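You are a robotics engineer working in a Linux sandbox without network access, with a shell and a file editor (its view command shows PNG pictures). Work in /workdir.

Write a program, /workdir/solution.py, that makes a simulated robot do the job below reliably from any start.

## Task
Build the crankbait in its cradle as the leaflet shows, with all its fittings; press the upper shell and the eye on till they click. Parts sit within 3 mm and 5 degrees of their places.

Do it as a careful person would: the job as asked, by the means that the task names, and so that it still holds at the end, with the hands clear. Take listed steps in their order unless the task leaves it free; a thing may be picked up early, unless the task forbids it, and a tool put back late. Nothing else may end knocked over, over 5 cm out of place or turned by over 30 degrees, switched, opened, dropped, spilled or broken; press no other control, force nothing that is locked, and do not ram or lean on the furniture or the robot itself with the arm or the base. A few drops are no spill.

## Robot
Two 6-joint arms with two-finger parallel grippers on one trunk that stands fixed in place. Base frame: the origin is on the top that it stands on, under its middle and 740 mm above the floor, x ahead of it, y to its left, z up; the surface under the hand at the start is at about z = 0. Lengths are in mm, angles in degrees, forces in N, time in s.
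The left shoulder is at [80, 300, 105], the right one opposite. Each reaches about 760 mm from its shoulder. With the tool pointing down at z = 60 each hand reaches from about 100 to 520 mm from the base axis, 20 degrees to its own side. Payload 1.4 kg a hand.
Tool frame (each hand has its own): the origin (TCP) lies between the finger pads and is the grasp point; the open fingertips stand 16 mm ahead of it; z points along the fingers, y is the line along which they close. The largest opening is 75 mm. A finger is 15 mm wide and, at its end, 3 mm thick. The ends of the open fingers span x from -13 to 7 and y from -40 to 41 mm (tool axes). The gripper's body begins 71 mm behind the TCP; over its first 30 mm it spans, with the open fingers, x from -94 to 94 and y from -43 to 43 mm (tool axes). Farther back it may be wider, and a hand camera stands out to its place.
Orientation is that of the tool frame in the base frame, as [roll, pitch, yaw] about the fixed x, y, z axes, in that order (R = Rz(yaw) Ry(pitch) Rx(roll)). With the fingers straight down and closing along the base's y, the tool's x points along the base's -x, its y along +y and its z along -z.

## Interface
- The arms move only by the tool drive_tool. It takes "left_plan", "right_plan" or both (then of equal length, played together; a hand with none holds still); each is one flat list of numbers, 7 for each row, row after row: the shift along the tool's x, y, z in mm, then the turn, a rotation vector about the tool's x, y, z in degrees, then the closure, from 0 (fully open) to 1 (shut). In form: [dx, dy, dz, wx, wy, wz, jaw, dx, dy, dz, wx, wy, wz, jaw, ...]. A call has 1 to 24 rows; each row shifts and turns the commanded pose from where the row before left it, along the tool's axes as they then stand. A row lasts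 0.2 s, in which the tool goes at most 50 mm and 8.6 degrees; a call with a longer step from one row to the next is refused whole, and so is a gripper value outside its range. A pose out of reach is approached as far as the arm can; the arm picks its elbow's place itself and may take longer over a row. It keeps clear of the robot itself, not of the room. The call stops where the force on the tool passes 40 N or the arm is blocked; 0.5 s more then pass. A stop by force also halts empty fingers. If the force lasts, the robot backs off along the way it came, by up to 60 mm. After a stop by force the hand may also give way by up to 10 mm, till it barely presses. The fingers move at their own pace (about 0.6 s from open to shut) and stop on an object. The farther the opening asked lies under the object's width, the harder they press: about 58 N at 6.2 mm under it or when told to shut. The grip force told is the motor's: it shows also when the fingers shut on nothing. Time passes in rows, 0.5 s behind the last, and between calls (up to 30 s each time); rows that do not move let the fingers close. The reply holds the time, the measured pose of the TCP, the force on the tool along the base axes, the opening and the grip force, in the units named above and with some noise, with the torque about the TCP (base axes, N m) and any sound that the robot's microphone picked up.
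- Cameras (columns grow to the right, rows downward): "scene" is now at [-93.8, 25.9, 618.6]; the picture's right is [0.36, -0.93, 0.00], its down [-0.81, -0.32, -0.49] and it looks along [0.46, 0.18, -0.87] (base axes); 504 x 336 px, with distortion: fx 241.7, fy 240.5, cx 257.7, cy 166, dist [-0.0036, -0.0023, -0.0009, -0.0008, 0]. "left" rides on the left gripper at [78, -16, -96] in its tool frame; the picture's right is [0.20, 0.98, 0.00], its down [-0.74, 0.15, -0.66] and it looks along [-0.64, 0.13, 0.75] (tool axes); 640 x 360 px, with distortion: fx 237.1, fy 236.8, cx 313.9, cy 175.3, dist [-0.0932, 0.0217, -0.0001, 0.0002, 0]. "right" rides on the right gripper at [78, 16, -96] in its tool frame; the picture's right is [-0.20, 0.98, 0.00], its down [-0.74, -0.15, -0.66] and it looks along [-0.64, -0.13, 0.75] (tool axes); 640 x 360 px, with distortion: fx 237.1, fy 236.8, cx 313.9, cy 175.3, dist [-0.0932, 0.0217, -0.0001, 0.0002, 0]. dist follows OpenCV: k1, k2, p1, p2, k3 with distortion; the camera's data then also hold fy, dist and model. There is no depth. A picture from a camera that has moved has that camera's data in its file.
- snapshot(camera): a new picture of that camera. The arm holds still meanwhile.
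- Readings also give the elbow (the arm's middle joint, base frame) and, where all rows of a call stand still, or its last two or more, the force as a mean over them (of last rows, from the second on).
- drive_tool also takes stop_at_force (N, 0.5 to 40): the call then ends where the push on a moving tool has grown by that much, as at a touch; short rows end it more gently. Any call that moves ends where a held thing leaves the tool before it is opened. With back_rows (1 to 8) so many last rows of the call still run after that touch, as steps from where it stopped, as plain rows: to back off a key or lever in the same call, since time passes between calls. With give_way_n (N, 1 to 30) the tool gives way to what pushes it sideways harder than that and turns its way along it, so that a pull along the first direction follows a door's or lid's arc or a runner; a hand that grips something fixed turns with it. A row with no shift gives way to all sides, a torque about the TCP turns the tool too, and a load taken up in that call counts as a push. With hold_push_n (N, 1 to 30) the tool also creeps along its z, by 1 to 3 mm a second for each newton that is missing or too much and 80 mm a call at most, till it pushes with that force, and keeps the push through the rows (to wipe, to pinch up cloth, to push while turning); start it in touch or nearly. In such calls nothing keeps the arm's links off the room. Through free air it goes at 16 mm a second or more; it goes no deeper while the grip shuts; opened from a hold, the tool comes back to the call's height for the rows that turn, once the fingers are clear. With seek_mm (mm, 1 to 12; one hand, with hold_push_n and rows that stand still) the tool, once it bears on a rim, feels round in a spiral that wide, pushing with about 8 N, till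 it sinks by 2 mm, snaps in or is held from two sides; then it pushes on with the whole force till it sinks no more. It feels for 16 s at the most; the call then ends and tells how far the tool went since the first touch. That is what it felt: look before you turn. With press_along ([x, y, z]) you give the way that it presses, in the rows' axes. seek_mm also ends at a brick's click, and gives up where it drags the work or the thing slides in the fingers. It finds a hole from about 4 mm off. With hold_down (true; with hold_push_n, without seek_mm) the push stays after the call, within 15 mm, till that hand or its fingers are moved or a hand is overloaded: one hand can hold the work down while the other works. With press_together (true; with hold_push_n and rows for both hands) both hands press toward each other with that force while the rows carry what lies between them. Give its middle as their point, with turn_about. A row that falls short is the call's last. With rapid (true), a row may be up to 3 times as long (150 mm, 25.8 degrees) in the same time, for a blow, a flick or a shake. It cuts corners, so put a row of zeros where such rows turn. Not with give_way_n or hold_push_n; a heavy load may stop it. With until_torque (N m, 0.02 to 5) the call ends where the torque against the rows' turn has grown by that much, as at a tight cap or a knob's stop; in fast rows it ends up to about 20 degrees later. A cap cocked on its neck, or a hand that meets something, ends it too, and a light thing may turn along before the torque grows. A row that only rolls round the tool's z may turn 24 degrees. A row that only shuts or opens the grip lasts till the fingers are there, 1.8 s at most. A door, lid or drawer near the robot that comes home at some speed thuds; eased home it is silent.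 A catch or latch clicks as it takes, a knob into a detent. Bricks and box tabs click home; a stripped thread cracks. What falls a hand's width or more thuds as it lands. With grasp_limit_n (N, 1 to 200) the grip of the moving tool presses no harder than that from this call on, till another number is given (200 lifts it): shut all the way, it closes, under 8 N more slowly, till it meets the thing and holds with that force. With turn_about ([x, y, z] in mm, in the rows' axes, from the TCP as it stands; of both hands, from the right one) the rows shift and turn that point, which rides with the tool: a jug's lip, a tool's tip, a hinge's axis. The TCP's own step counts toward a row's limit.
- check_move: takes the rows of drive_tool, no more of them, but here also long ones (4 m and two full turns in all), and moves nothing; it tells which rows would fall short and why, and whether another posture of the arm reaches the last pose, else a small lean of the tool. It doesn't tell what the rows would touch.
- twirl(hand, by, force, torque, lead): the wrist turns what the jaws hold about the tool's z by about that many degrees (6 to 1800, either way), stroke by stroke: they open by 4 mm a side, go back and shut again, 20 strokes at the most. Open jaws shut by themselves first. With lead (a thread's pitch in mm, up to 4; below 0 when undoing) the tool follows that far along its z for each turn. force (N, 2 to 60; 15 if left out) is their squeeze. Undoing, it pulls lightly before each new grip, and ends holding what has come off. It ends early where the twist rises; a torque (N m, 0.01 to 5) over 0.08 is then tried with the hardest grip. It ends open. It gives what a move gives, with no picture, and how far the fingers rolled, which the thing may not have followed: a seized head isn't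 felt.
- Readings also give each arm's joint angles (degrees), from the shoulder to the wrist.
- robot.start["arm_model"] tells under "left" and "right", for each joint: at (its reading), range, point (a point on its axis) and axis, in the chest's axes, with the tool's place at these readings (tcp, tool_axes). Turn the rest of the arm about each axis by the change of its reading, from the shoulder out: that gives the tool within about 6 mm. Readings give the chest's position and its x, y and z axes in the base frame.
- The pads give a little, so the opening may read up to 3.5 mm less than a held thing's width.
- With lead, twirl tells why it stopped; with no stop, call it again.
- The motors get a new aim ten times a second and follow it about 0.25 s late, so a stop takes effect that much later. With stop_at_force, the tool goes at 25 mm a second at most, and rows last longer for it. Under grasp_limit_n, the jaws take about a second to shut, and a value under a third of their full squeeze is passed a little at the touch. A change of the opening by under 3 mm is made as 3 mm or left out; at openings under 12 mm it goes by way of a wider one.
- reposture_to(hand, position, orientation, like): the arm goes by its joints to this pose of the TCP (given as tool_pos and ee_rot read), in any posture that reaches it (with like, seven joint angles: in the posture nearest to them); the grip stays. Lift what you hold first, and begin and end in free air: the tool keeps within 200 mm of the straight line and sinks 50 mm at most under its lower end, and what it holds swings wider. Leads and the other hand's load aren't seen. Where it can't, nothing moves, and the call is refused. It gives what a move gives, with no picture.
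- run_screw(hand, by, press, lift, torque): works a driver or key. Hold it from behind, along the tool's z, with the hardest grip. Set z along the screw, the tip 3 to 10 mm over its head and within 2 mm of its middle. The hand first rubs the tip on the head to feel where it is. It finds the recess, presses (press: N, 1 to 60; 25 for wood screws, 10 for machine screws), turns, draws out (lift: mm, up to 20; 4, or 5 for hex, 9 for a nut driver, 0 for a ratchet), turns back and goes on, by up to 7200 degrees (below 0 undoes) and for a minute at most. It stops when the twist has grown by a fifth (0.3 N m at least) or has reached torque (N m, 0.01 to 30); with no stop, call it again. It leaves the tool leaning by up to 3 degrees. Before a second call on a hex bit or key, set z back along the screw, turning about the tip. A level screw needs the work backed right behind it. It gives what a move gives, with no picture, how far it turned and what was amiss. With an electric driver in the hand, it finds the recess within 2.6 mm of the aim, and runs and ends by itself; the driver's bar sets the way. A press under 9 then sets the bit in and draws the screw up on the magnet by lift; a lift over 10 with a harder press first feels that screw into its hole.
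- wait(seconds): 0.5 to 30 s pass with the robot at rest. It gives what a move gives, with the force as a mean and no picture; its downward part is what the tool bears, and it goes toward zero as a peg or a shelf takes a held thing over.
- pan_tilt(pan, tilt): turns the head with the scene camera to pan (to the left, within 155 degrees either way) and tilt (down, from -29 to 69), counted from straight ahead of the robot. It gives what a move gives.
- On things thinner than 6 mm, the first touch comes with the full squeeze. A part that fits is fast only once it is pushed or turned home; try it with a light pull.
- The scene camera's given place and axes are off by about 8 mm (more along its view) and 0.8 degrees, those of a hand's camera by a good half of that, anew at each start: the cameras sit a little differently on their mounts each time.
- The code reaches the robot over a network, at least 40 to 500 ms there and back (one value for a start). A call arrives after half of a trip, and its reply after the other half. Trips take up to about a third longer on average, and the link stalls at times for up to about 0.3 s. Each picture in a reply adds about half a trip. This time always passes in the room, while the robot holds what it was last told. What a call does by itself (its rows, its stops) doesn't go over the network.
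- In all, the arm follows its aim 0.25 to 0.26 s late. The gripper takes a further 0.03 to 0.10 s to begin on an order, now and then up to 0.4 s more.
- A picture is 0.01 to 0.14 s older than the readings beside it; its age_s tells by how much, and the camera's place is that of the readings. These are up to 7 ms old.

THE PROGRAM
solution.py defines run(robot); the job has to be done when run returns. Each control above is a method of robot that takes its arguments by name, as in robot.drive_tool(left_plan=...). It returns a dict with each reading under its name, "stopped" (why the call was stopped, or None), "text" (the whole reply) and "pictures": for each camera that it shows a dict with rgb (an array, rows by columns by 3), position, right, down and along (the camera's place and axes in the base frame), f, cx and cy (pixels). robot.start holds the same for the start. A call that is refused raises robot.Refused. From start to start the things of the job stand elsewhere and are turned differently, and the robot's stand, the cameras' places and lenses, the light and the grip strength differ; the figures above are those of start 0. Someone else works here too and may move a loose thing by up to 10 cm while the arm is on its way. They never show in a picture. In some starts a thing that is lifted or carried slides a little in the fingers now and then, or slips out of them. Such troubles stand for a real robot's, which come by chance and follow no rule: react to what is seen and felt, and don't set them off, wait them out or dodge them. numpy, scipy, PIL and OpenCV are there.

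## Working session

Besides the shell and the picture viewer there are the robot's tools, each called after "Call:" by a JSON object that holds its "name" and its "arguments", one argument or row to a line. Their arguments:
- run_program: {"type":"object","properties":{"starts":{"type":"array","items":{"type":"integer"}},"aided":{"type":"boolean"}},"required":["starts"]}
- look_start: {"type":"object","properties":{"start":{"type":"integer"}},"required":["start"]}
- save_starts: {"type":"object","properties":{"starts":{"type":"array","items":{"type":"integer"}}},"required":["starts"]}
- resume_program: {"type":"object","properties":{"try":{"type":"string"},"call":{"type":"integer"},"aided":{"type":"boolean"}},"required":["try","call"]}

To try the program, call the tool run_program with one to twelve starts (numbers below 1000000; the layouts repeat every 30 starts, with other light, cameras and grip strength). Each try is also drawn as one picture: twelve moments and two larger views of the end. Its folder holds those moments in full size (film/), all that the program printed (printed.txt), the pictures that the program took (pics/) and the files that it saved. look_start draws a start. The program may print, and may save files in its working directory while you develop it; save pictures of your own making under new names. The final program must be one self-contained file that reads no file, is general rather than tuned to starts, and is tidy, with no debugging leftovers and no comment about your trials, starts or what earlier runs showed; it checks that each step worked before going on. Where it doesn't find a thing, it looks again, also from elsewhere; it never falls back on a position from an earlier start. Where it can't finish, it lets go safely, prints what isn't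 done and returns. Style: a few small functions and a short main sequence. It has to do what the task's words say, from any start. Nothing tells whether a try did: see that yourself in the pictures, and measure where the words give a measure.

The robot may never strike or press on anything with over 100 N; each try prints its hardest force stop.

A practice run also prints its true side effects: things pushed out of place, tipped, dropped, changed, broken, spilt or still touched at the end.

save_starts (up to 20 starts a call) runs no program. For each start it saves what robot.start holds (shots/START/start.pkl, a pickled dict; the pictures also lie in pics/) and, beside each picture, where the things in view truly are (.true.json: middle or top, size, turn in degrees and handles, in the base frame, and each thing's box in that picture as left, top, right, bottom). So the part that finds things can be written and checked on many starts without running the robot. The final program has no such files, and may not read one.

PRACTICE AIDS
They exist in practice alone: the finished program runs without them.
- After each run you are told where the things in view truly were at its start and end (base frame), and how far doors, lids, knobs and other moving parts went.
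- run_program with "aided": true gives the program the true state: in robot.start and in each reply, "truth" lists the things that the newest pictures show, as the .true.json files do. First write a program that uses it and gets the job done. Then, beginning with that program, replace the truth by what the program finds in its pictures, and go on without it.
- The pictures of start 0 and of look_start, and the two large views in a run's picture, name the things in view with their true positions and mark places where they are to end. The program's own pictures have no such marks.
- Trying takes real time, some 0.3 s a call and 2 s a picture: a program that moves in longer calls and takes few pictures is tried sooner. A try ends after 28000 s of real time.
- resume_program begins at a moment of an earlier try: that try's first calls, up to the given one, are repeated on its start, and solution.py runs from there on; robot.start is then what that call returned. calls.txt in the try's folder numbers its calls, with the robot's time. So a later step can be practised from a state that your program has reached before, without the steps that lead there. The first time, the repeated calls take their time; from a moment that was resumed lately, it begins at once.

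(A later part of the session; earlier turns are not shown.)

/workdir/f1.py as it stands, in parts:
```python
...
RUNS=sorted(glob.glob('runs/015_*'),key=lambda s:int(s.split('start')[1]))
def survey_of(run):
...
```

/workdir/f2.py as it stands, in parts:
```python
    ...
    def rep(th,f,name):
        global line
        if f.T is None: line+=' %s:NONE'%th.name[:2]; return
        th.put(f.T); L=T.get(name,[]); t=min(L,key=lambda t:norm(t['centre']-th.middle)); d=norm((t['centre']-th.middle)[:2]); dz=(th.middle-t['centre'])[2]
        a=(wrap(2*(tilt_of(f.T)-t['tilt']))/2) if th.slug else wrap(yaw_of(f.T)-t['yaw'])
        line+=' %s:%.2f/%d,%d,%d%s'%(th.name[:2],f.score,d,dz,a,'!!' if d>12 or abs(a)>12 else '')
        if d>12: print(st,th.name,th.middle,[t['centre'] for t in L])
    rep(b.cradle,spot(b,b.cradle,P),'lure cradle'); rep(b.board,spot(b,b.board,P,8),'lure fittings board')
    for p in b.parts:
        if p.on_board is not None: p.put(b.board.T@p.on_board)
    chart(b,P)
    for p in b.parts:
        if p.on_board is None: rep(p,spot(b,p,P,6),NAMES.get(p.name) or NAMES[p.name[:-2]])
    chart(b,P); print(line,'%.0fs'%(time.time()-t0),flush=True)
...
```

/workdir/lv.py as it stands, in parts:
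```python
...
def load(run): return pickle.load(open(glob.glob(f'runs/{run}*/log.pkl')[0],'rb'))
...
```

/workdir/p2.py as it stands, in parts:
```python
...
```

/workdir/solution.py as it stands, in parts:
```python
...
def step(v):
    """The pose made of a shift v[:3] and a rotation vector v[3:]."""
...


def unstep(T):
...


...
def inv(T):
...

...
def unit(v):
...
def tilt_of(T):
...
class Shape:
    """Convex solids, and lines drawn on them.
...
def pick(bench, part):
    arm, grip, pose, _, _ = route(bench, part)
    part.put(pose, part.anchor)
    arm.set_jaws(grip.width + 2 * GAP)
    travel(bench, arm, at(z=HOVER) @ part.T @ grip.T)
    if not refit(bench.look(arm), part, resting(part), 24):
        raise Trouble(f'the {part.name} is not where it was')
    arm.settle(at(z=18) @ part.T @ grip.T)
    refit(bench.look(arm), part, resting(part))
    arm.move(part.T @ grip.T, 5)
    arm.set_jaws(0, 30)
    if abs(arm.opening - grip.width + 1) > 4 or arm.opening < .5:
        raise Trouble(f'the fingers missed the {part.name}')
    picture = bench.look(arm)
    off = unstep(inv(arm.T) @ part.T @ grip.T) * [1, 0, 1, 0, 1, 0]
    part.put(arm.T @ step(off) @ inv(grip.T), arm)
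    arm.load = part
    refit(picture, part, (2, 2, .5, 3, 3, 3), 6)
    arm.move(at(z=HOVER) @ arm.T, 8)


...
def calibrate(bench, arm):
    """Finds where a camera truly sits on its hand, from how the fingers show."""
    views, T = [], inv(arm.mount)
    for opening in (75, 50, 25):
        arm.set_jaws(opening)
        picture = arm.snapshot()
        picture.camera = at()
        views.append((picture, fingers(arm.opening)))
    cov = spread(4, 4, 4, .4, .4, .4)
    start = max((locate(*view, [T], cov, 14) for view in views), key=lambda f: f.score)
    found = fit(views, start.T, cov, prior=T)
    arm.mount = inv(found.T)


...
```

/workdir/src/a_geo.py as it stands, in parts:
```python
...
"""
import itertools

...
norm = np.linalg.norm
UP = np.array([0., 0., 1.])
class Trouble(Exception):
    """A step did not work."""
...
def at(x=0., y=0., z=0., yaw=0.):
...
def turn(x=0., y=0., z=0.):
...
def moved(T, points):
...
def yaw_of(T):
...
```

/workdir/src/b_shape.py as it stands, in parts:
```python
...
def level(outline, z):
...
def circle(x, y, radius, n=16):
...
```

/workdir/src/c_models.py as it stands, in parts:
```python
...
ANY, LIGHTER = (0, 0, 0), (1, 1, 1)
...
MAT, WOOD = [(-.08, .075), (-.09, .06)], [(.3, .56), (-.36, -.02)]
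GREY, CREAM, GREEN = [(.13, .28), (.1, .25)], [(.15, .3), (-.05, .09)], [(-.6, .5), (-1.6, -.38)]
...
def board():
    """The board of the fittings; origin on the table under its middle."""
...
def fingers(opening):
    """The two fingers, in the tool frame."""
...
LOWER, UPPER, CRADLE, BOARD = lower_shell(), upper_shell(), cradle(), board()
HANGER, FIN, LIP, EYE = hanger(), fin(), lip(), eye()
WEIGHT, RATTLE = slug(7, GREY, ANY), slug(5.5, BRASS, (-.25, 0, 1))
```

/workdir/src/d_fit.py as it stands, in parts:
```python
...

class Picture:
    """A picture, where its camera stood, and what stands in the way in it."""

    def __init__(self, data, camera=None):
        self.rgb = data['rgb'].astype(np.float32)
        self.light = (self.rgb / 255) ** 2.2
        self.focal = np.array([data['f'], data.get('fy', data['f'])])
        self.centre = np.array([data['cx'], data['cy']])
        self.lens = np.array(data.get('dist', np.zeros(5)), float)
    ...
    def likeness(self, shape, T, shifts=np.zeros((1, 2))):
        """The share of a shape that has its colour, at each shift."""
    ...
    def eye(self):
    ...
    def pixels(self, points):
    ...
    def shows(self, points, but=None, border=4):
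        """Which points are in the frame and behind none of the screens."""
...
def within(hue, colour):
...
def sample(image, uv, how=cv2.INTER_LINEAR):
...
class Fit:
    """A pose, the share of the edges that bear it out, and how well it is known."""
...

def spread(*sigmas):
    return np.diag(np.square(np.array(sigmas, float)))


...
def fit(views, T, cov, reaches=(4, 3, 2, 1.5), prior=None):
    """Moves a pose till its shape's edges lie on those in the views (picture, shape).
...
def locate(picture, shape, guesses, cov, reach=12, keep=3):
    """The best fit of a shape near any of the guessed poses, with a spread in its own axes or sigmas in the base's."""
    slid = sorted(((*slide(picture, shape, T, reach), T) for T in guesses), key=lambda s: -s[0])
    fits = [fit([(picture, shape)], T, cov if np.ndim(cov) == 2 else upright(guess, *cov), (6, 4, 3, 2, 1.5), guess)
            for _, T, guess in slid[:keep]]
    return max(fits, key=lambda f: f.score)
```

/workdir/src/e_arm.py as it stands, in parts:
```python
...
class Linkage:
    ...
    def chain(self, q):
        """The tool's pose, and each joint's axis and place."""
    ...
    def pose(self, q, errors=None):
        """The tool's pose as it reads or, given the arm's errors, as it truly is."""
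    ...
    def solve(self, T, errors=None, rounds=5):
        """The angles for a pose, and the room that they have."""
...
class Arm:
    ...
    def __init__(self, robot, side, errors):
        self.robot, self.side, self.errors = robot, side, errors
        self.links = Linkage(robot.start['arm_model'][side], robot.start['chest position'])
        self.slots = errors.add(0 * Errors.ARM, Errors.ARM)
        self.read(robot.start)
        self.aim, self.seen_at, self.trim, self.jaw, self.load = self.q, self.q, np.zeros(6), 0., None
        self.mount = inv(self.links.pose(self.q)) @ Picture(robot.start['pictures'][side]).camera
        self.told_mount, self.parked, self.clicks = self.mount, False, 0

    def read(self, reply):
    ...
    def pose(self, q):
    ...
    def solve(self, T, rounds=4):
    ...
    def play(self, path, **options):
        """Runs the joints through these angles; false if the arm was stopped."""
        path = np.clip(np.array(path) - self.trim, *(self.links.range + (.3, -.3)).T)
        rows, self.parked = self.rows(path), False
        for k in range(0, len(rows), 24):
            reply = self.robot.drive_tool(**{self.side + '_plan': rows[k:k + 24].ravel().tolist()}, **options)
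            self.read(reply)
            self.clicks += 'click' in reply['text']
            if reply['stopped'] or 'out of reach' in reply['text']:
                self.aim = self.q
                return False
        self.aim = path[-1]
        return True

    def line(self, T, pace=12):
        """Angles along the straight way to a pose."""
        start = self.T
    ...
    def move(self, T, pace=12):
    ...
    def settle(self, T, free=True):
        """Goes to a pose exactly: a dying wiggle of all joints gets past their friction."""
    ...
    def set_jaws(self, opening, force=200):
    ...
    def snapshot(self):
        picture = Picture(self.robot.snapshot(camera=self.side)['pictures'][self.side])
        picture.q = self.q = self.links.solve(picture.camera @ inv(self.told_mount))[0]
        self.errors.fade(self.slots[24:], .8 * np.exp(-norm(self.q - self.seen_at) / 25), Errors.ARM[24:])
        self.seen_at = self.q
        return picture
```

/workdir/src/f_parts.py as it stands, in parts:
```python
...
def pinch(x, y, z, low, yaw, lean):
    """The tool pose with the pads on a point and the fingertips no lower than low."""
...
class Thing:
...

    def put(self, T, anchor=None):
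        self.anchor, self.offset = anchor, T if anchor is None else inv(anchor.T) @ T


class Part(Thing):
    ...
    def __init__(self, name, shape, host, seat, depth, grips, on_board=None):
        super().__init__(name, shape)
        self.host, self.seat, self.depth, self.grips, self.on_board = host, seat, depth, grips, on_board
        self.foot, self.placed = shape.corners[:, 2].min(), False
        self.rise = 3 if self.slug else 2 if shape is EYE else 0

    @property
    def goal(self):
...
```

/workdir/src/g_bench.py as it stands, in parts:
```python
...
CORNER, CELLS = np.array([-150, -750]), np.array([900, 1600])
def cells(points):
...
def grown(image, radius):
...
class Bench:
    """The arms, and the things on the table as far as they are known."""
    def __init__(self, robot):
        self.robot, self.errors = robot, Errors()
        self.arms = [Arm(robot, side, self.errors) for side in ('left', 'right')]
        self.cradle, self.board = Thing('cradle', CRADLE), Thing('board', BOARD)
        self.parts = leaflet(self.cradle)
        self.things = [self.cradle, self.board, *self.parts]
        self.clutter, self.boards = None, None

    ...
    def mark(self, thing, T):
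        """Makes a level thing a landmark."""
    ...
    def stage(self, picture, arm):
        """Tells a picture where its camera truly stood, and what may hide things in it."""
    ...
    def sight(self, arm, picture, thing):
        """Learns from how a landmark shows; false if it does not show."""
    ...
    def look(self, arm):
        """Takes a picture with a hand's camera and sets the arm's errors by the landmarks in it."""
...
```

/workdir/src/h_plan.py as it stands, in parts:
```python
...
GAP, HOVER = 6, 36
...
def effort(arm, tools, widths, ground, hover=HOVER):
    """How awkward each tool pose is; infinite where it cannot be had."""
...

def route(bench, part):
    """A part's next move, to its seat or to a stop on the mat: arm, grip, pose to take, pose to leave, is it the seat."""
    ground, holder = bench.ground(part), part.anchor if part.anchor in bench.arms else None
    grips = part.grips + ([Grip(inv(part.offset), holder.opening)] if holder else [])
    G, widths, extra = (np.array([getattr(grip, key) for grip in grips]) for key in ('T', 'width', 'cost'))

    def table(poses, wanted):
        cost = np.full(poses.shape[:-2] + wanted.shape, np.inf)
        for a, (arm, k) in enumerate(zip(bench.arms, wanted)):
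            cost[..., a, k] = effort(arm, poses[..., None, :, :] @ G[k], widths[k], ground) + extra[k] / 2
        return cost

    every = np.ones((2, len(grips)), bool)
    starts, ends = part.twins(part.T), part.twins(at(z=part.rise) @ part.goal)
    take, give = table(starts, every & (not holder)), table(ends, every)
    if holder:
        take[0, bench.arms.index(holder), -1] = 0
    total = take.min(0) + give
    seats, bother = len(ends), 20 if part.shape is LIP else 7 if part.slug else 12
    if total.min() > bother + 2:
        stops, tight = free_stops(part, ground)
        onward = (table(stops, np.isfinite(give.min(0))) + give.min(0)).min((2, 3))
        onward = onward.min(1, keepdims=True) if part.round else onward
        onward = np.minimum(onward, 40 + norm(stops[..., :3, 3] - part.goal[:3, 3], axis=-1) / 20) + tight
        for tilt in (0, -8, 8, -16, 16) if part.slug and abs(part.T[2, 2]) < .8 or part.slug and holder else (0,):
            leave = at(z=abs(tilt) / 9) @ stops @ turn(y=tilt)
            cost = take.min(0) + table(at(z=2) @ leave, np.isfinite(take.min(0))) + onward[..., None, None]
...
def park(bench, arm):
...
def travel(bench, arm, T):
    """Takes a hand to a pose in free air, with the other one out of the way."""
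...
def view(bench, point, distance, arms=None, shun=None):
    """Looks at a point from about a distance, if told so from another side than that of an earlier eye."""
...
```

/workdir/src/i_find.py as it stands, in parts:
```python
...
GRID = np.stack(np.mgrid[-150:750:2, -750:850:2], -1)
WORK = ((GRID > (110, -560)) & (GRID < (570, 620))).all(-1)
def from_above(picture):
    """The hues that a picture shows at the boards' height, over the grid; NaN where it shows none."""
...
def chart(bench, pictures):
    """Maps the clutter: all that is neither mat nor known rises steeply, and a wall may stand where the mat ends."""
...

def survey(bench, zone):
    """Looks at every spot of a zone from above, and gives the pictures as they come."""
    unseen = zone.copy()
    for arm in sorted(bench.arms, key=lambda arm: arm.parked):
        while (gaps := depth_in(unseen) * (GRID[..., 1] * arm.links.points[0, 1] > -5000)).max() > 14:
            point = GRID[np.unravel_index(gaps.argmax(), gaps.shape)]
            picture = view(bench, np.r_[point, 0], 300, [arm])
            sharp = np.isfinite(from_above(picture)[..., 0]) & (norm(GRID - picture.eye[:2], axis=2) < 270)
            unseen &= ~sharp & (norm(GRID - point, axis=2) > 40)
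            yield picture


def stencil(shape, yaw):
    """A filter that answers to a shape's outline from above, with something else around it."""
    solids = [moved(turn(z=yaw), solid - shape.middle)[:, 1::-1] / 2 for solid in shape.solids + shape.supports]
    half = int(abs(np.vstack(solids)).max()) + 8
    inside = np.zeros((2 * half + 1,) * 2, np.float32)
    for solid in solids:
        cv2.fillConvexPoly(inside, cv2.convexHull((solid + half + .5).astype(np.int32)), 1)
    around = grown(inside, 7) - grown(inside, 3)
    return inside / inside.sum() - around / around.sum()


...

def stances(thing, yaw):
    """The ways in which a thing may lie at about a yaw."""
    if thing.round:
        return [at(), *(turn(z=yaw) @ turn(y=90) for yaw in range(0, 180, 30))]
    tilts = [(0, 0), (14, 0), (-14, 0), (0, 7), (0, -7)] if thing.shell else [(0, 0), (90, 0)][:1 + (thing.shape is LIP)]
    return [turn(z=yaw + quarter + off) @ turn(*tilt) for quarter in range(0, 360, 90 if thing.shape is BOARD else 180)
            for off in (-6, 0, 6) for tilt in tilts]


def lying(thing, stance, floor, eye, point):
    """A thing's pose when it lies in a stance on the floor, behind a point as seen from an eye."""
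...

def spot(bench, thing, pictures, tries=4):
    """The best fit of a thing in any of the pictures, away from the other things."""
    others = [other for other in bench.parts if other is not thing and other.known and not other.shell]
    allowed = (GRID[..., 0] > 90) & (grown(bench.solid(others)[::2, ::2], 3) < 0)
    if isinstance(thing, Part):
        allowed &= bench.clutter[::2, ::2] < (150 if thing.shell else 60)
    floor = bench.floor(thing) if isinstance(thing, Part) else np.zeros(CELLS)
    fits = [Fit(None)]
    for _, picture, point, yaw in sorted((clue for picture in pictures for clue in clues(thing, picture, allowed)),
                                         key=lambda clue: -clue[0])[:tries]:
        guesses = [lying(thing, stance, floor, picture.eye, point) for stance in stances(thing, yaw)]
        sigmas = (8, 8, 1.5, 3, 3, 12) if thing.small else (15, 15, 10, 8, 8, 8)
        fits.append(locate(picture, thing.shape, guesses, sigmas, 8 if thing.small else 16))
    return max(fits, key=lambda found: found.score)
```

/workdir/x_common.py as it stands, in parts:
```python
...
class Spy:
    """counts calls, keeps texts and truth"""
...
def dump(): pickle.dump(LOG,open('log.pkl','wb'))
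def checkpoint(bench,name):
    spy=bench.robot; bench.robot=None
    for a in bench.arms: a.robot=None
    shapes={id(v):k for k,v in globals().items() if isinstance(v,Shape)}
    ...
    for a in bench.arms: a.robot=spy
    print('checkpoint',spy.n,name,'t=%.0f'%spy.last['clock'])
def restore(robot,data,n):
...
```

```bash
cd /workdir && python3 - <<'EOF'
s=open('src/i_find.py').read()
a=s.index('def stencil('); b=s.index('def stances(')
s=s[:a]+'''def stencils(shape, yaw):
    """Two filters that average over a shape's outline from above, and over a band around it."""
    solids = [moved(turn(z=yaw), solid - shape.middle)[:, 1::-1] / 2 for solid in shape.solids + shape.supports]
    half = int(abs(np.vstack(solids)).max()) + 9
    inside = np.zeros((2 * half + 1,) * 2, np.float32)
    for solid in solids:
        cv2.fillConvexPoly(inside, cv2.convexHull((solid + half + .5).astype(np.int32)), 1)
    around = grown(inside, 8) - grown(inside, 4)
    return inside / inside.sum(), around / around.sum()


def clues(thing, pictures, allowed):
    """Where the pictures show a patch of a thing's colour and size on bare ground: points and yaws, best first."""
    like, bare, total = np.zeros((3, *WORK.shape), np.float32)
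    for picture in pictures:
        hue = from_above(picture)
        weight = np.isfinite(hue[..., 0]) / (((GRID - picture.eye[:2]) ** 2).sum(2) / 200 ** 2 + 1) ** 2
        patch = within(hue, thing.shape.colour)
        like += weight * patch
        bare += weight * ((within(hue, MAT) | within(hue, WOOD)) & ~patch)
        total += weight
    like, bare = like / (total + .01), (bare + .005) / (total + .01)
    yaws = [0] if thing.round else range(0, 180, 15)
    answers = np.array([cv2.filter2D(like, -1, inside) * cv2.filter2D(bare, -1, around) ** (4 if thing.small else 2)
                        for yaw in yaws for inside, around in [stencils(thing.shape, yaw)]])
    best = cv2.GaussianBlur(answers.max(0), (0, 0), 1)
    peaks = np.argwhere((best > .03) & (best == cv2.dilate(best, np.ones((9 if thing.small else 41,) * 2))) & allowed)
    return [(np.r_[GRID[i, j], 12], yaws[answers[:, i, j].argmax()], best[i, j]) for i, j in sorted(peaks, key=lambda k: -best[tuple(k)])]


'''+s[b:]
a=s.index('def spot(')
s=s[:a]+'''def spot(bench, thing, pictures, tries=3):
    """The best fit of a thing in the pictures, away from the other things."""
    others = [other for other in bench.things if other is not thing and other is not bench.board]
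    allowed = WORK & (grown(bench.solid(others)[::2, ::2], 2) < 0)
    floor = bench.floor(thing) if isinstance(thing, Part) else np.zeros(CELLS)
    sigmas, fits = (8, 8, 1.5, 3, 3, 12) if thing.small else (15, 15, 10, 8, 8, 8), [Fit(None)]
    for point, yaw, strength in clues(thing, pictures, allowed)[:tries]:
        outline = moved(at(*point, yaw), 1.2 * (thing.shape.corners - thing.shape.middle))
        picture = max(pictures, key=lambda picture: picture.shows(outline).mean() ** 3 / norm(point - picture.eye))
        guesses = [lying(thing, stance, floor, picture.eye, point) for stance in stances(thing, yaw)]
        fits.append(locate(picture, thing.shape, guesses, sigmas, 8 if thing.small else 16))
        fits[-1].strength=strength
    thing.fits=fits[1:]
    return max(fits, key=lambda found: found.score)
'''
open('src/i_find.py','w').write(s)
s=open('f2.py').read()
s=s.replace("        if d>12: print(st,th.name,th.middle,[t['centre'] for t in L])\n","        if th.name[-1]!='2' and th.name[0] in 'wrb': line+='['+' '.join('%d/%d%s'%(99*g.strength,99*g.score,'*' if min(norm((t['centre']-moved(g.T,th.shape.middle))[:2]) for t in L)<22 else '') for g in th.fits)+']'\n")
s=s.replace("'!!' if d>12 or abs(a)>12","'!!' if d>22 or abs(a)>15").replace("spot(b,b.board,P,8)","spot(b,b.board,P,2)").replace("spot(b,p,P,6)","spot(b,p,P,4 if p.slug else 1)").replace("spot(b,b.cradle,P)","spot(b,b.cradle,P,1)")
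s=s.replace("    for p in b.parts:\n        if p.on_board is None","    for p in sorted(b.parts,key=lambda p:p.slug):\n        if p.on_board is None")
open('f2.py','w').write(s)
EOF
python3 f2.py 0 1 2 3 4 5 > o1.txt & python3 f2.py 6 7 8 9 10 11 > o2.txt; wait; cat o1.txt o2.txt
```

```text
 0 cr:0.98/6,0,-1 bo:0.99/9,-2,0[74/98* 50/70] lo:1.00/10,-1,-1 up:0.92/12,-1,-1 we:0.61/357,-14,88!![62/46* 10/0* 9/60 7/0*] we:0.47/13,1,-6 ra:1.00/10,0,0[60/98* 33/75*] ra:0.76/12,0,3 34s
 1 cr:0.97/2,0,0 bo:0.97/4,-2,-1[76/95* 45/86] lo:0.93/11,0,-1 up:0.89/5,-4,0 we:0.77/1,0,0[51/76* 48/75* 4/50 3/56] we:0.76/1,0,2 ra:1.00/1,0,1[51/94* 45/98*] ra:0.96/1,0,1 35s
 2 cr:0.94/5,0,0 bo:0.96/2,-2,0[80/94* 44/62] lo:0.99/10,0,0 up:0.89/10,-1,0 we:0.72/4,0,10[35/67* 27/71* 8/55 8/38] we:0.69/4,0,3 ra:0.98/4,0,0[54/95* 36/96*] ra:0.96/3,0,2 31s
 3 cr:0.91/14,0,2 bo:0.98/15,-2,1[69/97* 35/36] lo:0.93/6,-2,0 up:0.63/12,-12,1 we:0.85/15,0,1[57/84* 17/73* 9/39 4/45] we:0.74/14,0,4 ra:0.99/17,0,0[53/98* 39/75* 3/40 3/40] ra:0.76/16,0,3 34s
 5 cr:0.96/3,0,0 bo:0.98/1,-2,0[77/97* 37/82] lo:0.99/8,0,0 up:0.93/6,-2,0 we:0.81/0,-1,3[52/78* 47/80* 10/56 7/25] we:0.80/2,0,2 ra:0.95/2,0,0[47/93* 30/6*] ra:0.07/0,0,5 31s
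 6 cr:0.96/3,0,1 bo:1.00/5,-2,1[56/98* 37/63] lo:0.98/13,-2,0 up:0.88/14,-5,0 we:0.64/6,0,4[49/63* 24/52* 10/27 8/0] we:0.53/8,0,5 ra:1.00/3,0,1[56/98* 32/21*] ra:0.21/12,0,12 33s
 8 cr:0.99/11,0,0 bo:0.94/11,-1,0[72/93* 41/71] lo:1.00/12,0,0 up:0.87/14,-5,0 we:0.75/14,0,1[46/66* 31/74* 10/57 7/39] we:0.67/14,0,4 ra:0.98/13,0,2[36/97* 15/81*] ra:0.82/13,0,0 35s
11 cr:0.86/2,0,0 bo:0.84/580,-5,7!![40/48 38/82] lo:1.00/5,1,0 up:0.91/7,-2,0 we:0.76/4,0,4[44/75* 9/55* 7/31] we:0.56/3,0,1 ra:1.00/5,0,0[31/98* 20/94*] ra:0.95/7,-10,4 25s
14 cr:0.97/5,0,0 bo:0.97/0,-2,0[64/96* 52/77] lo:0.99/1,-1,0 up:0.93/7,-1,0 we:0.78/7,0,1[60/44* 13/77* 8/28 6/37] we:0.45/7,1,-76!! ra:0.97/2,0,1[48/96* 42/81*] ra:0.83/1,1,-2 29s
17 cr:0.98/2,0,1 bo:0.81/579,-2,12!![45/80 31/13*] lo:1.00/1,0,1 up:0.89/15,-2,0 we:0.57/92,0,82!![32/37 29/56 20/48 11/0*] we:0.49/992,-10,10!! ra:1.00/8,0,1[44/98* 39/98* 7/25* 4/87] ra:0.99/7,0,1 35s
21 cr:0.93/10,0,-1 bo:0.98/3,-1,-1[62/97* 44/58] lo:0.96/16,-1,-1 up:0.73/15,-11,-1 we:0.68/7,1,0[51/67* 34/51* 9/42 9/22] we:0.52/3,9,5 ra:1.00/5,0,1[36/98* 9/0* 3/52] ra:0.53/359,-10,0!! 35s
28 cr:0.98/8,0,-1 bo:0.98/4,-2,-2[73/97* 44/78] lo:0.98/16,-1,-1 up:0.95/29,-3,-1!! we:0.80/17,13,-8[45/78* 30/76* 9/47 7/37] we:0.78/3,0,1 ra:0.99/12,0,1[57/98* 35/96* 5/77] ra:0.97/3,0,0 35s
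```

```bash
cd /workdir && python3 - <<'EOF'
s=open('src/i_find.py').read()
s=s.replace("answers[:, i, j].argmax()], best[i, j]) for i, j in sorted(peaks, key=lambda k: -best[tuple(k)])]","answers[:, i, j].argmax()]) for i, j in sorted(peaks, key=lambda k: -best[tuple(k)])]")
s=s.replace("def clues(thing, pictures, allowed):","def clues(bench, thing, pictures):")
s=s.replace('''    like, bare, total = np.zeros((3, *WORK.shape), np.float32)
''','''    others = [other for other in bench.parts if other is not thing and not (other.placed and other.shell)]
    allowed = WORK & (grown(bench.solid(others)[::2, ::2], 2) < 0)
    cradle = (bench.solid([bench.cradle], thing)[::2, ::2] > 0) & (thing.shape.colour is not GREY)
    like, bare, total = np.zeros((3, *WORK.shape), np.float32)
''')
s=s.replace("((within(hue, MAT) | within(hue, WOOD)) & ~patch)","((within(hue, MAT) | within(hue, WOOD) | cradle) & ~patch)")
a=s.index('def spot(')
s=s[:a]+'''def match(bench, thing, pictures, point, yaw):
    """The best fit of a thing about a point, in the pictures that show it best."""
    floor = bench.floor(thing) if isinstance(thing, Part) else np.zeros(CELLS)
    outline = moved(at(*point, yaw), 1.2 * (thing.shape.corners - thing.shape.middle))
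    pictures = sorted(pictures, key=lambda picture: -picture.shows(outline).mean() ** 3 / norm(point - picture.eye))
    sigmas = (8, 8, 1.5, 3, 3, 12) if thing.small else (15, 15, 10, 8, 8, 8)
    return best(locate(picture, thing.shape, [lying(thing, stance, floor, picture.eye, point) for stance in stances(thing, yaw)],
                       sigmas, 10 if thing.small else 16) for picture in pictures[:2])


def spot(bench, thing, pictures, tries=2):
    """The best fit of a thing anywhere in the pictures."""
    return best(match(bench, thing, pictures, *clue) for clue in clues(bench, thing, pictures)[:tries])


def examine(bench, part):
    """Fixes a part's pose from two sides; false if it is not in sight there."""
    eye, cov = None, None
    for _ in range(4):
        picture = view(bench, part.middle, 150 if part.small else 210, shun=eye)
        eye = picture.eye
        if cov is None:
            found = locate(picture, part.shape, [part.T], (5, 5, 5, 6, 6, 8), 16)
            if found.score < (.55 if part.anchor is part.host else .85):
                found = best([found, match(bench, part, [picture], part.middle, yaw_of(part.T))])
            if found.score < .55:
                found = best([found, spot(bench, part, [picture])])
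        else:
            found = locate(picture, part.shape, [part.T], cov + spread(.7, .7, .7, .5, .5, .5), 12)
        if found.score > SURE:
            part.put(found.T, part.anchor)
            if cov is not None:
                return True
        cov = 2 * found.cov if found.score > SURE else None
    return False


def candidates(bench, part):
    """Poses in which to look for a part: the one it had, then those that a new survey shows."""
    if part.known:
        yield part.T
    part.forget()
    pictures = list(survey(bench, WORK))
    for clue in clues(bench, part, pictures)[:4]:
        yield match(bench, part, pictures, *clue).T


def find(bench, part):
    """Makes sure where a part lies, and how."""
    for T in candidates(bench, part):
        part.put(T, part.anchor or bench.table)
        if examine(bench, part):
            return level_off(bench, part)
    part.forget()
    raise Trouble(f'the {part.name} is not to be found')


def level_off(bench, part):
    """If a part seems to rest flat on something, takes that to be exactly so."""
    T, middle, floor = part.T, part.middle, bench.floor(part)
    axis = T[:3, abs(T[2, :3]).argmax()]
    askew = np.degrees(np.cross(axis * np.sign(axis[2]), UP))
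    T = at(*middle) @ turn(*askew) @ at(*-middle) @ T
    foot = moved(T, part.shape.corners)[:, 2].min()
    under = np.r_[0, np.maximum(floor[cells(middle + level(circle(0, 0, 4, 8), 0))] - .3, 0).round()]
    rest = under[abs(under - foot).argmin()]
    part.flat = norm(askew) < (9 if part.round else 3) and abs(rest - foot) < 3.5 and not part.shell
    if part.flat:
        part.put(at(z=rest - foot) @ T, part.anchor)


def landmark(bench, thing, pictures):
    """Looks for the cradle or the board in the pictures, and marks it if a closer look bears it out."""
    for clue in clues(bench, thing, pictures)[:2]:
        found = match(bench, thing, pictures, *clue)
        if found.score > .6:
            picture = view(bench, moved(found.T, thing.shape.middle), 250)
            found = match(bench, thing, [picture], moved(found.T, thing.shape.middle), yaw_of(found.T))
            if found.score > .75 and (thing is bench.cradle or picture.likeness(RINGS, found.T)[0] > .3):
                bench.mark(thing, at(*found.T[:2, 3], 0, yaw_of(found.T)))
                bench.stage(picture, picture.arm)
                return bench.sight(picture.arm, picture, thing)
    return False


def find_cradle(bench):
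    bench.cradle.forget()
    middle = WORK & (abs(GRID[..., 1]) < 200) & (abs(GRID[..., 0] - 330) < 80)
    for picture in itertools.chain(survey(bench, middle), survey(bench, WORK)):
        if landmark(bench, bench.cradle, [picture]):
            return
    raise Trouble('the cradle is not to be found')


def take_stock(bench):
    """Learns the arms' errors at the cradle, then where everything lies."""
    chart(bench, [])
    find_cradle(bench)
    bench.table, pictures = bench.cradle.anchor, []
    for arm in sorted(bench.arms, key=lambda arm: arm.parked):
        for distance in (300, 220, 170):
            pictures.append(view(bench, bench.cradle.middle, distance, [arm], pictures[-1].eye if pictures else None))
    for picture in survey(bench, WORK, pictures):
        pictures.append(picture)
        chart(bench, pictures)
    if landmark(bench, bench.board, pictures):
        for part in bench.parts:
            if part.on_board is not None:
                part.anchor, part.offset, part.flat = bench.board.anchor, part.on_board, True
    for picture in pictures:
        picture.camera, picture.above = picture.arm.pose(picture.q) @ picture.arm.mount, None
    for part in sorted(bench.parts, key=lambda part: part.small):
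        if not part.known and (found := spot(bench, part, pictures, 1)).T is not None:
            part.put(found.T, bench.table)
    chart(bench, pictures)
'''
s=s.replace('''def survey(bench, zone):
    """Looks at every spot of a zone from above, and gives the pictures as they come."""
    unseen = zone.copy()
''','''def sharp(picture):
    return np.isfinite(from_above(picture)[..., 0]) & (norm(GRID - picture.eye[:2], axis=2) < 270)


def survey(bench, zone, pictures=()):
    """Looks from above at every spot of a zone that the pictures lack, and gives the new ones as they come."""
    unseen = zone & ~np.any([sharp(picture) for picture in pictures], axis=0)
''').replace('''            sharp = np.isfinite(from_above(picture)[..., 0]) & (norm(GRID - picture.eye[:2], axis=2) < 270)
            unseen &= ~sharp & (''','''            unseen &= ~sharp(picture) & (''')
open('src/i_find.py','w').write(s)
EOF
python3 - <<'EOF'
# colour of the rings, and of weights, in the survey pictures
from f1 import *
for run in RUNS[:12:2]:
    E,P,T=survey_of(run); o=[]
    for e,p in zip(E,P):
        if 'board' not in e['seen']: continue
        B=e['T']['board']; pts=moved(B,np.vstack([level(circle(x,70,r-2.2,8),16.4) for x,r in [(-68,12),(-22,12),(24,10.5),(68,10.5)]])); pts=pts[p.shows(pts,BOARD)]
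        if len(pts)>20 and norm(B[:3,3]-p.eye)<400:
            uv=p.pixels(pts)[None]; o.append((np.median(sample(p.hue,uv)[0],0).round(2).tolist(),int(np.median(sample(p.rgb,uv)[0,:,1]))))
    print(run,str(o[:4]).replace('0000000','')[:260])
EOF
```

```text
runs/015_start0 [([0.28999999165534973, 0.05999999865889549], 46), ([0.2800000011920929, 0.07999999821186066], 54)]
runs/015_start2 [([0.30000001192092896, 0.0574505806], 62), ([0.2800000011920929, 0.0729802322], 64)]
runs/015_start5 [([0.30000001192092896, 0.0574505806], 57), ([0.27000001072883606, 0.0729802322], 76)]
runs/015_start8 [([0.3100000023841858, 0.0574505806], 52), ([0.30000001192092896, 0.05999999865889549], 63)]
runs/015_start14 [([0.3400000035762787, -0.009999999776482582], 48), ([0.3400000035762787, -0.009999999776482582], 44), ([0.27000001072883606, 0.07999999821186066], 45), ([0.2800000011920929, 0.05999999865889549], 48)]
runs/015_start21 [([0.3400000035762787, -0.03999999910593033], 58), ([0.33000001311302185, -0.019999999552965164], 57), ([0.3400000035762787, -0.03999999910593033], 61), ([0.33000001311302185, 0.03999999910593033], 74)]
```

```bash
cd /workdir && python3 - <<'EOF'
def sub(f,a,b):
    s=open(f).read(); assert a in s,(f,a); open(f,'w').write(s.replace(a,b))
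sub('src/i_find.py',"picture.likeness(RINGS, found.T)[0] > .3","locate(picture, RINGS, [found.T], [1] * 6, 1).score > .6")
sub('src/c_models.py',"HANGER, FIN, LIP, EYE =","RINGS = Shape(None, BOARD.solids, LIGHTER, gap=2)\nHANGER, FIN, LIP, EYE =")
sub('src/d_fit.py','''    return max(fits, key=lambda f: f.score)
''','''    return best(fits)
''')
sub('src/d_fit.py','''def spread(''','''def best(fits):
    return max(fits, key=lambda found: found.score, default=Fit(None))


def spread(''')
sub('src/d_fit.py','''class Picture:''','''SURE = .45


class Picture:''')
sub('src/f_parts.py','''    def put(self''','''    def forget(self):
        self.anchor = self.offset = None

    def put(self''')
sub('src/f_parts.py',"self.foot, self.placed = shape.corners[:, 2].min(), False","self.foot, self.placed, self.flat, self.held = shape.corners[:, 2].min(), False, False, None")
sub('src/g_bench.py',"self.clutter, self.boards = None, None","self.clutter = self.boards = self.table = None")
sub('src/e_arm.py',"        picture.q = self.q =","        picture.arm = self\n        picture.q = self.q =")
sub('src/e_arm.py','''            self.clicks += 'click' in reply['text']
            if reply['stopped'] or 'out of reach' in reply['text']:
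                self.aim = self.q
                return False
        self.aim = path[-1]
        return True
''','''            self.clicks += 'click' in reply['text']
            halted = reply['stopped'] or 'out of reach' in reply['text']
            self.aim = self.q if halted or 'hold_push_n' in options else path[-1]
            if self.load and self.opening < self.gripping / 2:
                raise Trouble(f'the {self.load.name} slipped out')
            if halted:
                return False
        return True
''')
sub('src/e_arm.py',"self.told_mount, self.parked, self.clicks = self.mount, False, 0","self.told_mount, self.parked, self.clicks, self.gripping = self.mount, False, 0, 0.")
sub('src/h_plan.py','''def route(bench, part):''','''def route(bench, part, aside=False):''')
sub('src/h_plan.py',"    total = take.min(0) + give\n","    total = take.min(0) + give + 1000 * aside\n")
EOF
cat > src/j_skills.py <<'EOF'


# ---------------------------------------------------------------- handling the parts

def calibrate(arm):
    """Finds where a camera truly sits on its hand, from how the fingers show."""
    views, T = [], inv(arm.mount)
    for opening in (75, 50, 25):
        arm.set_jaws(opening)
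        picture = arm.snapshot()
        picture.camera = at()
        views.append((picture, fingers(arm.opening)))
    cov = spread(4, 4, 4, .4, .4, .4)
    arm.mount = inv(fit(views, best(locate(*view, [T], cov, 14) for view in views).T, cov, prior=T).T)


def refit(bench, arm, part, reach):
    """Fits a lying part anew from where the hand is."""
    sigmas = (reach / 4, reach / 4, *((.1, .1, .1) if part.flat else (3, 3, 3)), reach / 3)
    found = locate(bench.look(arm), part.shape, [part.T], sigmas, reach)
    if found.score < SURE:
        raise Trouble(f'the {part.name} is not where it was')
    part.put(found.T, part.anchor)


def in_hand(offset, *sigmas):
    """A spread along the tool's axes and about the pads, told in the axes of what they hold."""
    pads = at(1, 0, 11)
    J = np.array([unstep(inv(offset) @ pads @ step(d) @ inv(pads) @ offset) for d in .01 * np.eye(6)]).T / .01
    return J @ spread(*sigmas) @ J.T


def track(bench, arm):
    """Sees how a part sits in the fingers; a slip becomes its new seat there."""
    part, picture = arm.load, bench.look(arm)
    found = locate(picture, part.shape, [arm.T @ part.held, part.T], in_hand(part.held, .4, .5, .4, 1, 4, 2), 4)
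    if found.score < .7:
        pivots = [arm.T @ at(z=11) @ turn(y=angle) @ at(z=-11) @ part.offset for angle in range(-24, 25, 8)]
        slipped = locate(picture, part.shape, pivots, in_hand(part.offset, 3, .7, 3, 2, 6, 4), 14)
        if slipped.score > max(found.score + .15, SURE):
            found, part.held = slipped, inv(arm.T) @ slipped.T
    if found.score > SURE - .1:
        part.put(found.T, arm)
    return picture


def release(bench, arm):
    """Opens the fingers a little and lifts them clear."""
    part, arm.load = arm.load, None
    if part:
        part.put(part.T, bench.table)
    arm.set_jaws(arm.opening + 2 * GAP)
    rise(arm)


def rise(arm):
    for height in (HOVER, HOVER / 2, HOVER / 4):
        if arm.solve(at(z=height) @ arm.T)[1] > -1:
            return arm.move(at(z=height) @ arm.T, 8)


def pick(bench, part):
    arm, grip, pose, _, _ = route(bench, part)
    part.put(pose, part.anchor)
    arm.set_jaws(grip.width + 2 * GAP)
    travel(bench, arm, at(z=HOVER) @ part.T @ grip.T)
    refit(bench, arm, part, 20)
    arm.settle(at(z=18) @ part.T @ grip.T)
    refit(bench, arm, part, 8)
    arm.move(part.T @ grip.T, 5)
    arm.set_jaws(0, 40)
    if not .4 * grip.width < arm.opening or abs(arm.opening - grip.width + 1.5) > (7 if part.shell else 3):
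        release(bench, arm)
        raise Trouble(f'the fingers missed the {part.name}')
    bench.look(arm)
    part.held = step(unstep(inv(arm.T) @ part.T @ grip.T) * [1, 0, 1, 0, 1, 0]) @ inv(grip.T)
    part.anchor, part.offset, part.flat, arm.load, arm.gripping = arm, part.held, False, part, arm.opening
    track(bench, arm)
    rise(arm)


def engaged(part, goal, eye):
    """Whether a held part has gone into its seat. If it stands on the rim, that tells how far off it is from the eye."""
    miss, ray = (part.T - goal)[:3, 3], unit(part.T[:3, 3] - eye)
    likely = miss - ray * (miss[:2] @ ray[:2]) / (ray[:2] @ ray[:2] + .15)
    if likely[2] < part.depth - 1.6 and norm(likely[:2]) < 2:
        return True
    part.put(at(*ray * np.clip(.7 * (part.depth - miss[2]) / ray[2], -2, 2)) @ part.T, part.anchor)
    part.held = part.offset
    return False


def insert(bench, arm, part, end):
    """Brings a held part over its seat and works it in; false if it will not go."""
    aim = inv(part.host.T) @ at(z=-part.rise) @ end

    def over(z):
        return at(z=z) @ part.host.T @ aim @ inv(part.offset)

    travel(bench, arm, over(HOVER))
    track(bench, arm)
    if not (bench.cradle.seen or bench.parts[0].seen):
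        return False
    for _ in range(5):
        for _ in range(2):
            arm.settle(over(part.depth + 4))
            track(bench, arm)
            if norm((over(0) - arm.T)[:2, 3]) < .8:
                break
        arm.move(over(part.depth), 2)
        arm.settle(over(max(part.depth - 5, part.rise - 1.5)), free=False)
        if engaged(part, part.host.T @ aim, track(bench, arm).eye):
            break
        arm.move(at(z=6) @ arm.T, 3)
    else:
        return False
    if part.depth > 5:
        arm.settle(over(part.rise - 1.5), free=False)
        track(bench, arm)
    release(bench, arm)
    part.put(part.host.T @ aim, part.host)
    return True


def set_down(bench, arm, part, end):
    aim = inv(bench.table.T) @ end

    def over(z):
        return at(z=z) @ bench.table.T @ aim @ inv(part.offset)

    travel(bench, arm, over(HOVER / 2))
    track(bench, arm)
    arm.settle(over(4))
    track(bench, arm)
    arm.settle(over(-1.5), free=False)
    release(bench, arm)


def place(bench, part):
    """Takes a held part to its seat, or to the mat where that cannot be done with this grip."""
    arm, _, _, end, seat = route(bench, part)
    if seat and not insert(bench, arm, part, end):
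        rise(arm)
        (arm, _, _, end, _), seat = route(bench, part, aside=True), False
    if not seat:
        set_down(bench, arm, part, end)


def seated(part, lift=0):
    """Whether a part lies in its seat, or at most so much over it."""
    miss = moved(inv(part.goal), part.middle) - part.shape.middle
    turned = inv(part.goal) @ part.T
    askew = min(tilt_of(turned), 180 - tilt_of(turned) if part.slug else 180)
    return norm(miss[:2]) < 2 and -2 < miss[2] < 1.6 + lift and askew < (8 if part.round else 4) and (part.round or abs(yaw_of(turned)) < 4)


def press(bench, part, spot):
    """Pushes on a spot of a part with the shut fingers; true if it clicks."""
    x, y, z = moved(part.goal, [*spot, part.shape.corners[:, 2].max()])
    tools = np.array([pinch(x, y, z, z, yaw, lean) for yaw in range(0, 360, 15) for lean in range(-30, 41, 5)])
    ground = bench.ground()
    costs = np.array([effort(arm, at(z=6) @ tools, -2 * GAP, ground) + 10 * (1 + tools[:, 2, 2]) + arm.parked for arm in bench.arms])
    a, k = np.unravel_index(costs.argmin(), costs.shape)
    if not np.isfinite(costs[a, k]):
        raise Trouble(f'no hand can press the {part.name}')
    arm, aim = bench.arms[a], inv(part.goal) @ tools[k]
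    arm.set_jaws(0, 30)
    travel(bench, arm, at(z=HOVER) @ part.goal @ aim)
    bench.look(arm)
    arm.settle(at(z=10) @ part.goal @ aim)
    bench.look(arm)
    arm.move(at(z=2) @ part.goal @ aim, 3)
    clicks = arm.clicks
    for force in (10, 20, 30):
        arm.play([arm.aim + arm.trim] * 10, hold_push_n=force, press_along=(-arm.T[2, :3]).tolist())
        if arm.clicks > clicks:
            break
    rise(arm)
    return arm.clicks > clicks
EOF
cat > src/z_main.py <<'EOF'


# ---------------------------------------------------------------- the job

def recover(bench):
    """After trouble: gives up a part that has left the fingers, and lifts the hands clear."""
    for arm in bench.arms:
        if arm.load and arm.opening < arm.gripping / 2:
            part, arm.load = arm.load, None
            part.put(at(z=12 - part.middle[2]) @ part.T, bench.table)
        if not arm.parked and arm.T[2, 3] < 90:
            rise(arm)


def advance(bench, part):
    """Brings a part one step nearer to its seat; true once it is there."""
    if part.anchor not in bench.arms:
        if not (part.flat and part.anchor is bench.board.anchor):
            find(bench, part)
        if seated(part, 6 if part.spots else 0):
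            return not part.spots or any(press(bench, part, spot) for spot in part.spots)
        pick(bench, part)
    place(bench, part)
    return False


def install(bench, part):
    for _ in range(12):
        try:
            if advance(bench, part):
                break
        except Trouble as trouble:
            print(f'{trouble}; trying again')
            part.flat = False
            recover(bench)
    else:
        raise Trouble(f'the {part.name} would not go in')
    part.placed = True
    if part.shell:
        bench.mark(part, at(*part.T[:2, 3], part.goal[2, 3], yaw_of(part.T)))
    else:
        part.put(part.goal, part.host)


def run(robot):
    bench = Bench(robot)
    try:
        for arm in bench.arms:
            calibrate(arm)
        take_stock(bench)
        for part in bench.parts:
            install(bench, part)
    except Trouble as trouble:
        print(f'Stopped: {trouble}. Not done:', ', '.join(part.name for part in bench.parts if not part.placed))
    for arm in bench.arms:
        park(bench, arm)
EOF
python3 - <<'EOF'
def sub(f,a,b):
    s=open(f).read(); assert a in s,(f,a); open(f,'w').write(s.replace(a,b))
import os; os.chdir('/workdir')
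sub('src/f_parts.py',"        self.rise = 3 if self.slug else 2 if shape is EYE else 0\n","        self.rise = 3 if self.slug else 2 if shape is EYE else 0\n        self.spots = [(0, 0), (-45, 0), (50, 0)] if shape is UPPER else [(0, 0)] if shape is EYE else []\n")
EOF
cat > x6.py <<'EOF'
_install=install; _advance=advance; _run=run; _find=find; _engaged=engaged
def install(bench,part):
    TAG[0]=part.name; checkpoint(bench,part.name); _install(bench,part)
def find(bench,part):
    _find(bench,part)
    if part.anchor is part.host: print('   in seat?',part.name,(moved(inv(part.goal),part.middle)-part.shape.middle).round(1),unstep(inv(part.goal)@part.T)[3:].round(1))
def engaged(part,goal,eye):
    m=(part.T-goal)[:3,3]; r=_engaged(part,goal,eye)
    if not r: print('   rim',m.round(1))
    return r
def run(robot):
    try: _run(Spy(robot))
    except Exception: traceback.print_exc()
    finally: dump()
EOF
cat > mk.sh <<'EOF'
#!/bin/bash
# mk.sh exp.py : experiment build; mk.sh : final build
if [ -n "$1" ]; then cat src/[a-z]_*.py x_common.py "$@" > solution.py; else cat src/[a-z]_*.py > solution.py; fi
python3 -c "import ast;ast.parse(open('solution.py').read())"
python3 -m pyflakes solution.py 2>/dev/null | grep -v -e redefinition -e "imported but unused"
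EOF
sed -i "s/print('checkpoint',spy.n,name,'t=%.0f'%spy.last\['clock'\])/print('#%d'%spy.n,name,'t=%.0f'%spy.last['clock'])/" x_common.py
./mk.sh x6.py; python3 -c "import pyflakes"
```

```text
Traceback (most recent call last):
  File "<string>", line 1, in <module>
    import pyflakes
ModuleNotFoundError: No module named 'pyflakes'
```

```bash
cd /workdir && python3 - <<'EOF'
def sub(f,a,b):
    s=open(f).read(); assert a in s,(f,a); open(f,'w').write(s.replace(a,b))
sub('src/i_find.py',"found = match(bench, thing, [picture], moved(found.T, thing.shape.middle), yaw_of(found.T))","found = spot(bench, thing, [picture])")
sub('src/i_find.py','''            picture = view(bench, np.r_[point, 0], 300, [arm])
            unseen &= ~sharp(picture) & (norm(GRID - point, axis=2) > 40)
            yield picture
''','''            unseen &= norm(GRID - point, axis=2) > 40
            with contextlib.suppress(Trouble):
                picture = view(bench, np.r_[point, 0], 300, [arm])
                unseen &= ~sharp(picture)
                yield picture
''')
sub('src/a_geo.py','import itertools','import contextlib\nimport itertools')
EOF
cat > chk.py <<'EOF'
"""undefined global names in solution.py"""
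import builtins,dis,types
src=open('/workdir/solution.py').read(); code=compile(src,'s','exec'); g={'__name__':'s'}; exec(code,g)
def walk(c):
    for i in dis.get_instructions(c):
        if i.opname=='LOAD_GLOBAL' and i.argval not in g and not hasattr(builtins,i.argval): print('undefined',i.argval,c.co_name)
    for k in c.co_consts:
        if isinstance(k,types.CodeType): walk(k)
walk(code)
EOF
sed -i 's/^python3 -m pyflakes.*/python3 chk.py/' mk.sh; ./mk.sh x6.py
```

```text
(no output)
```

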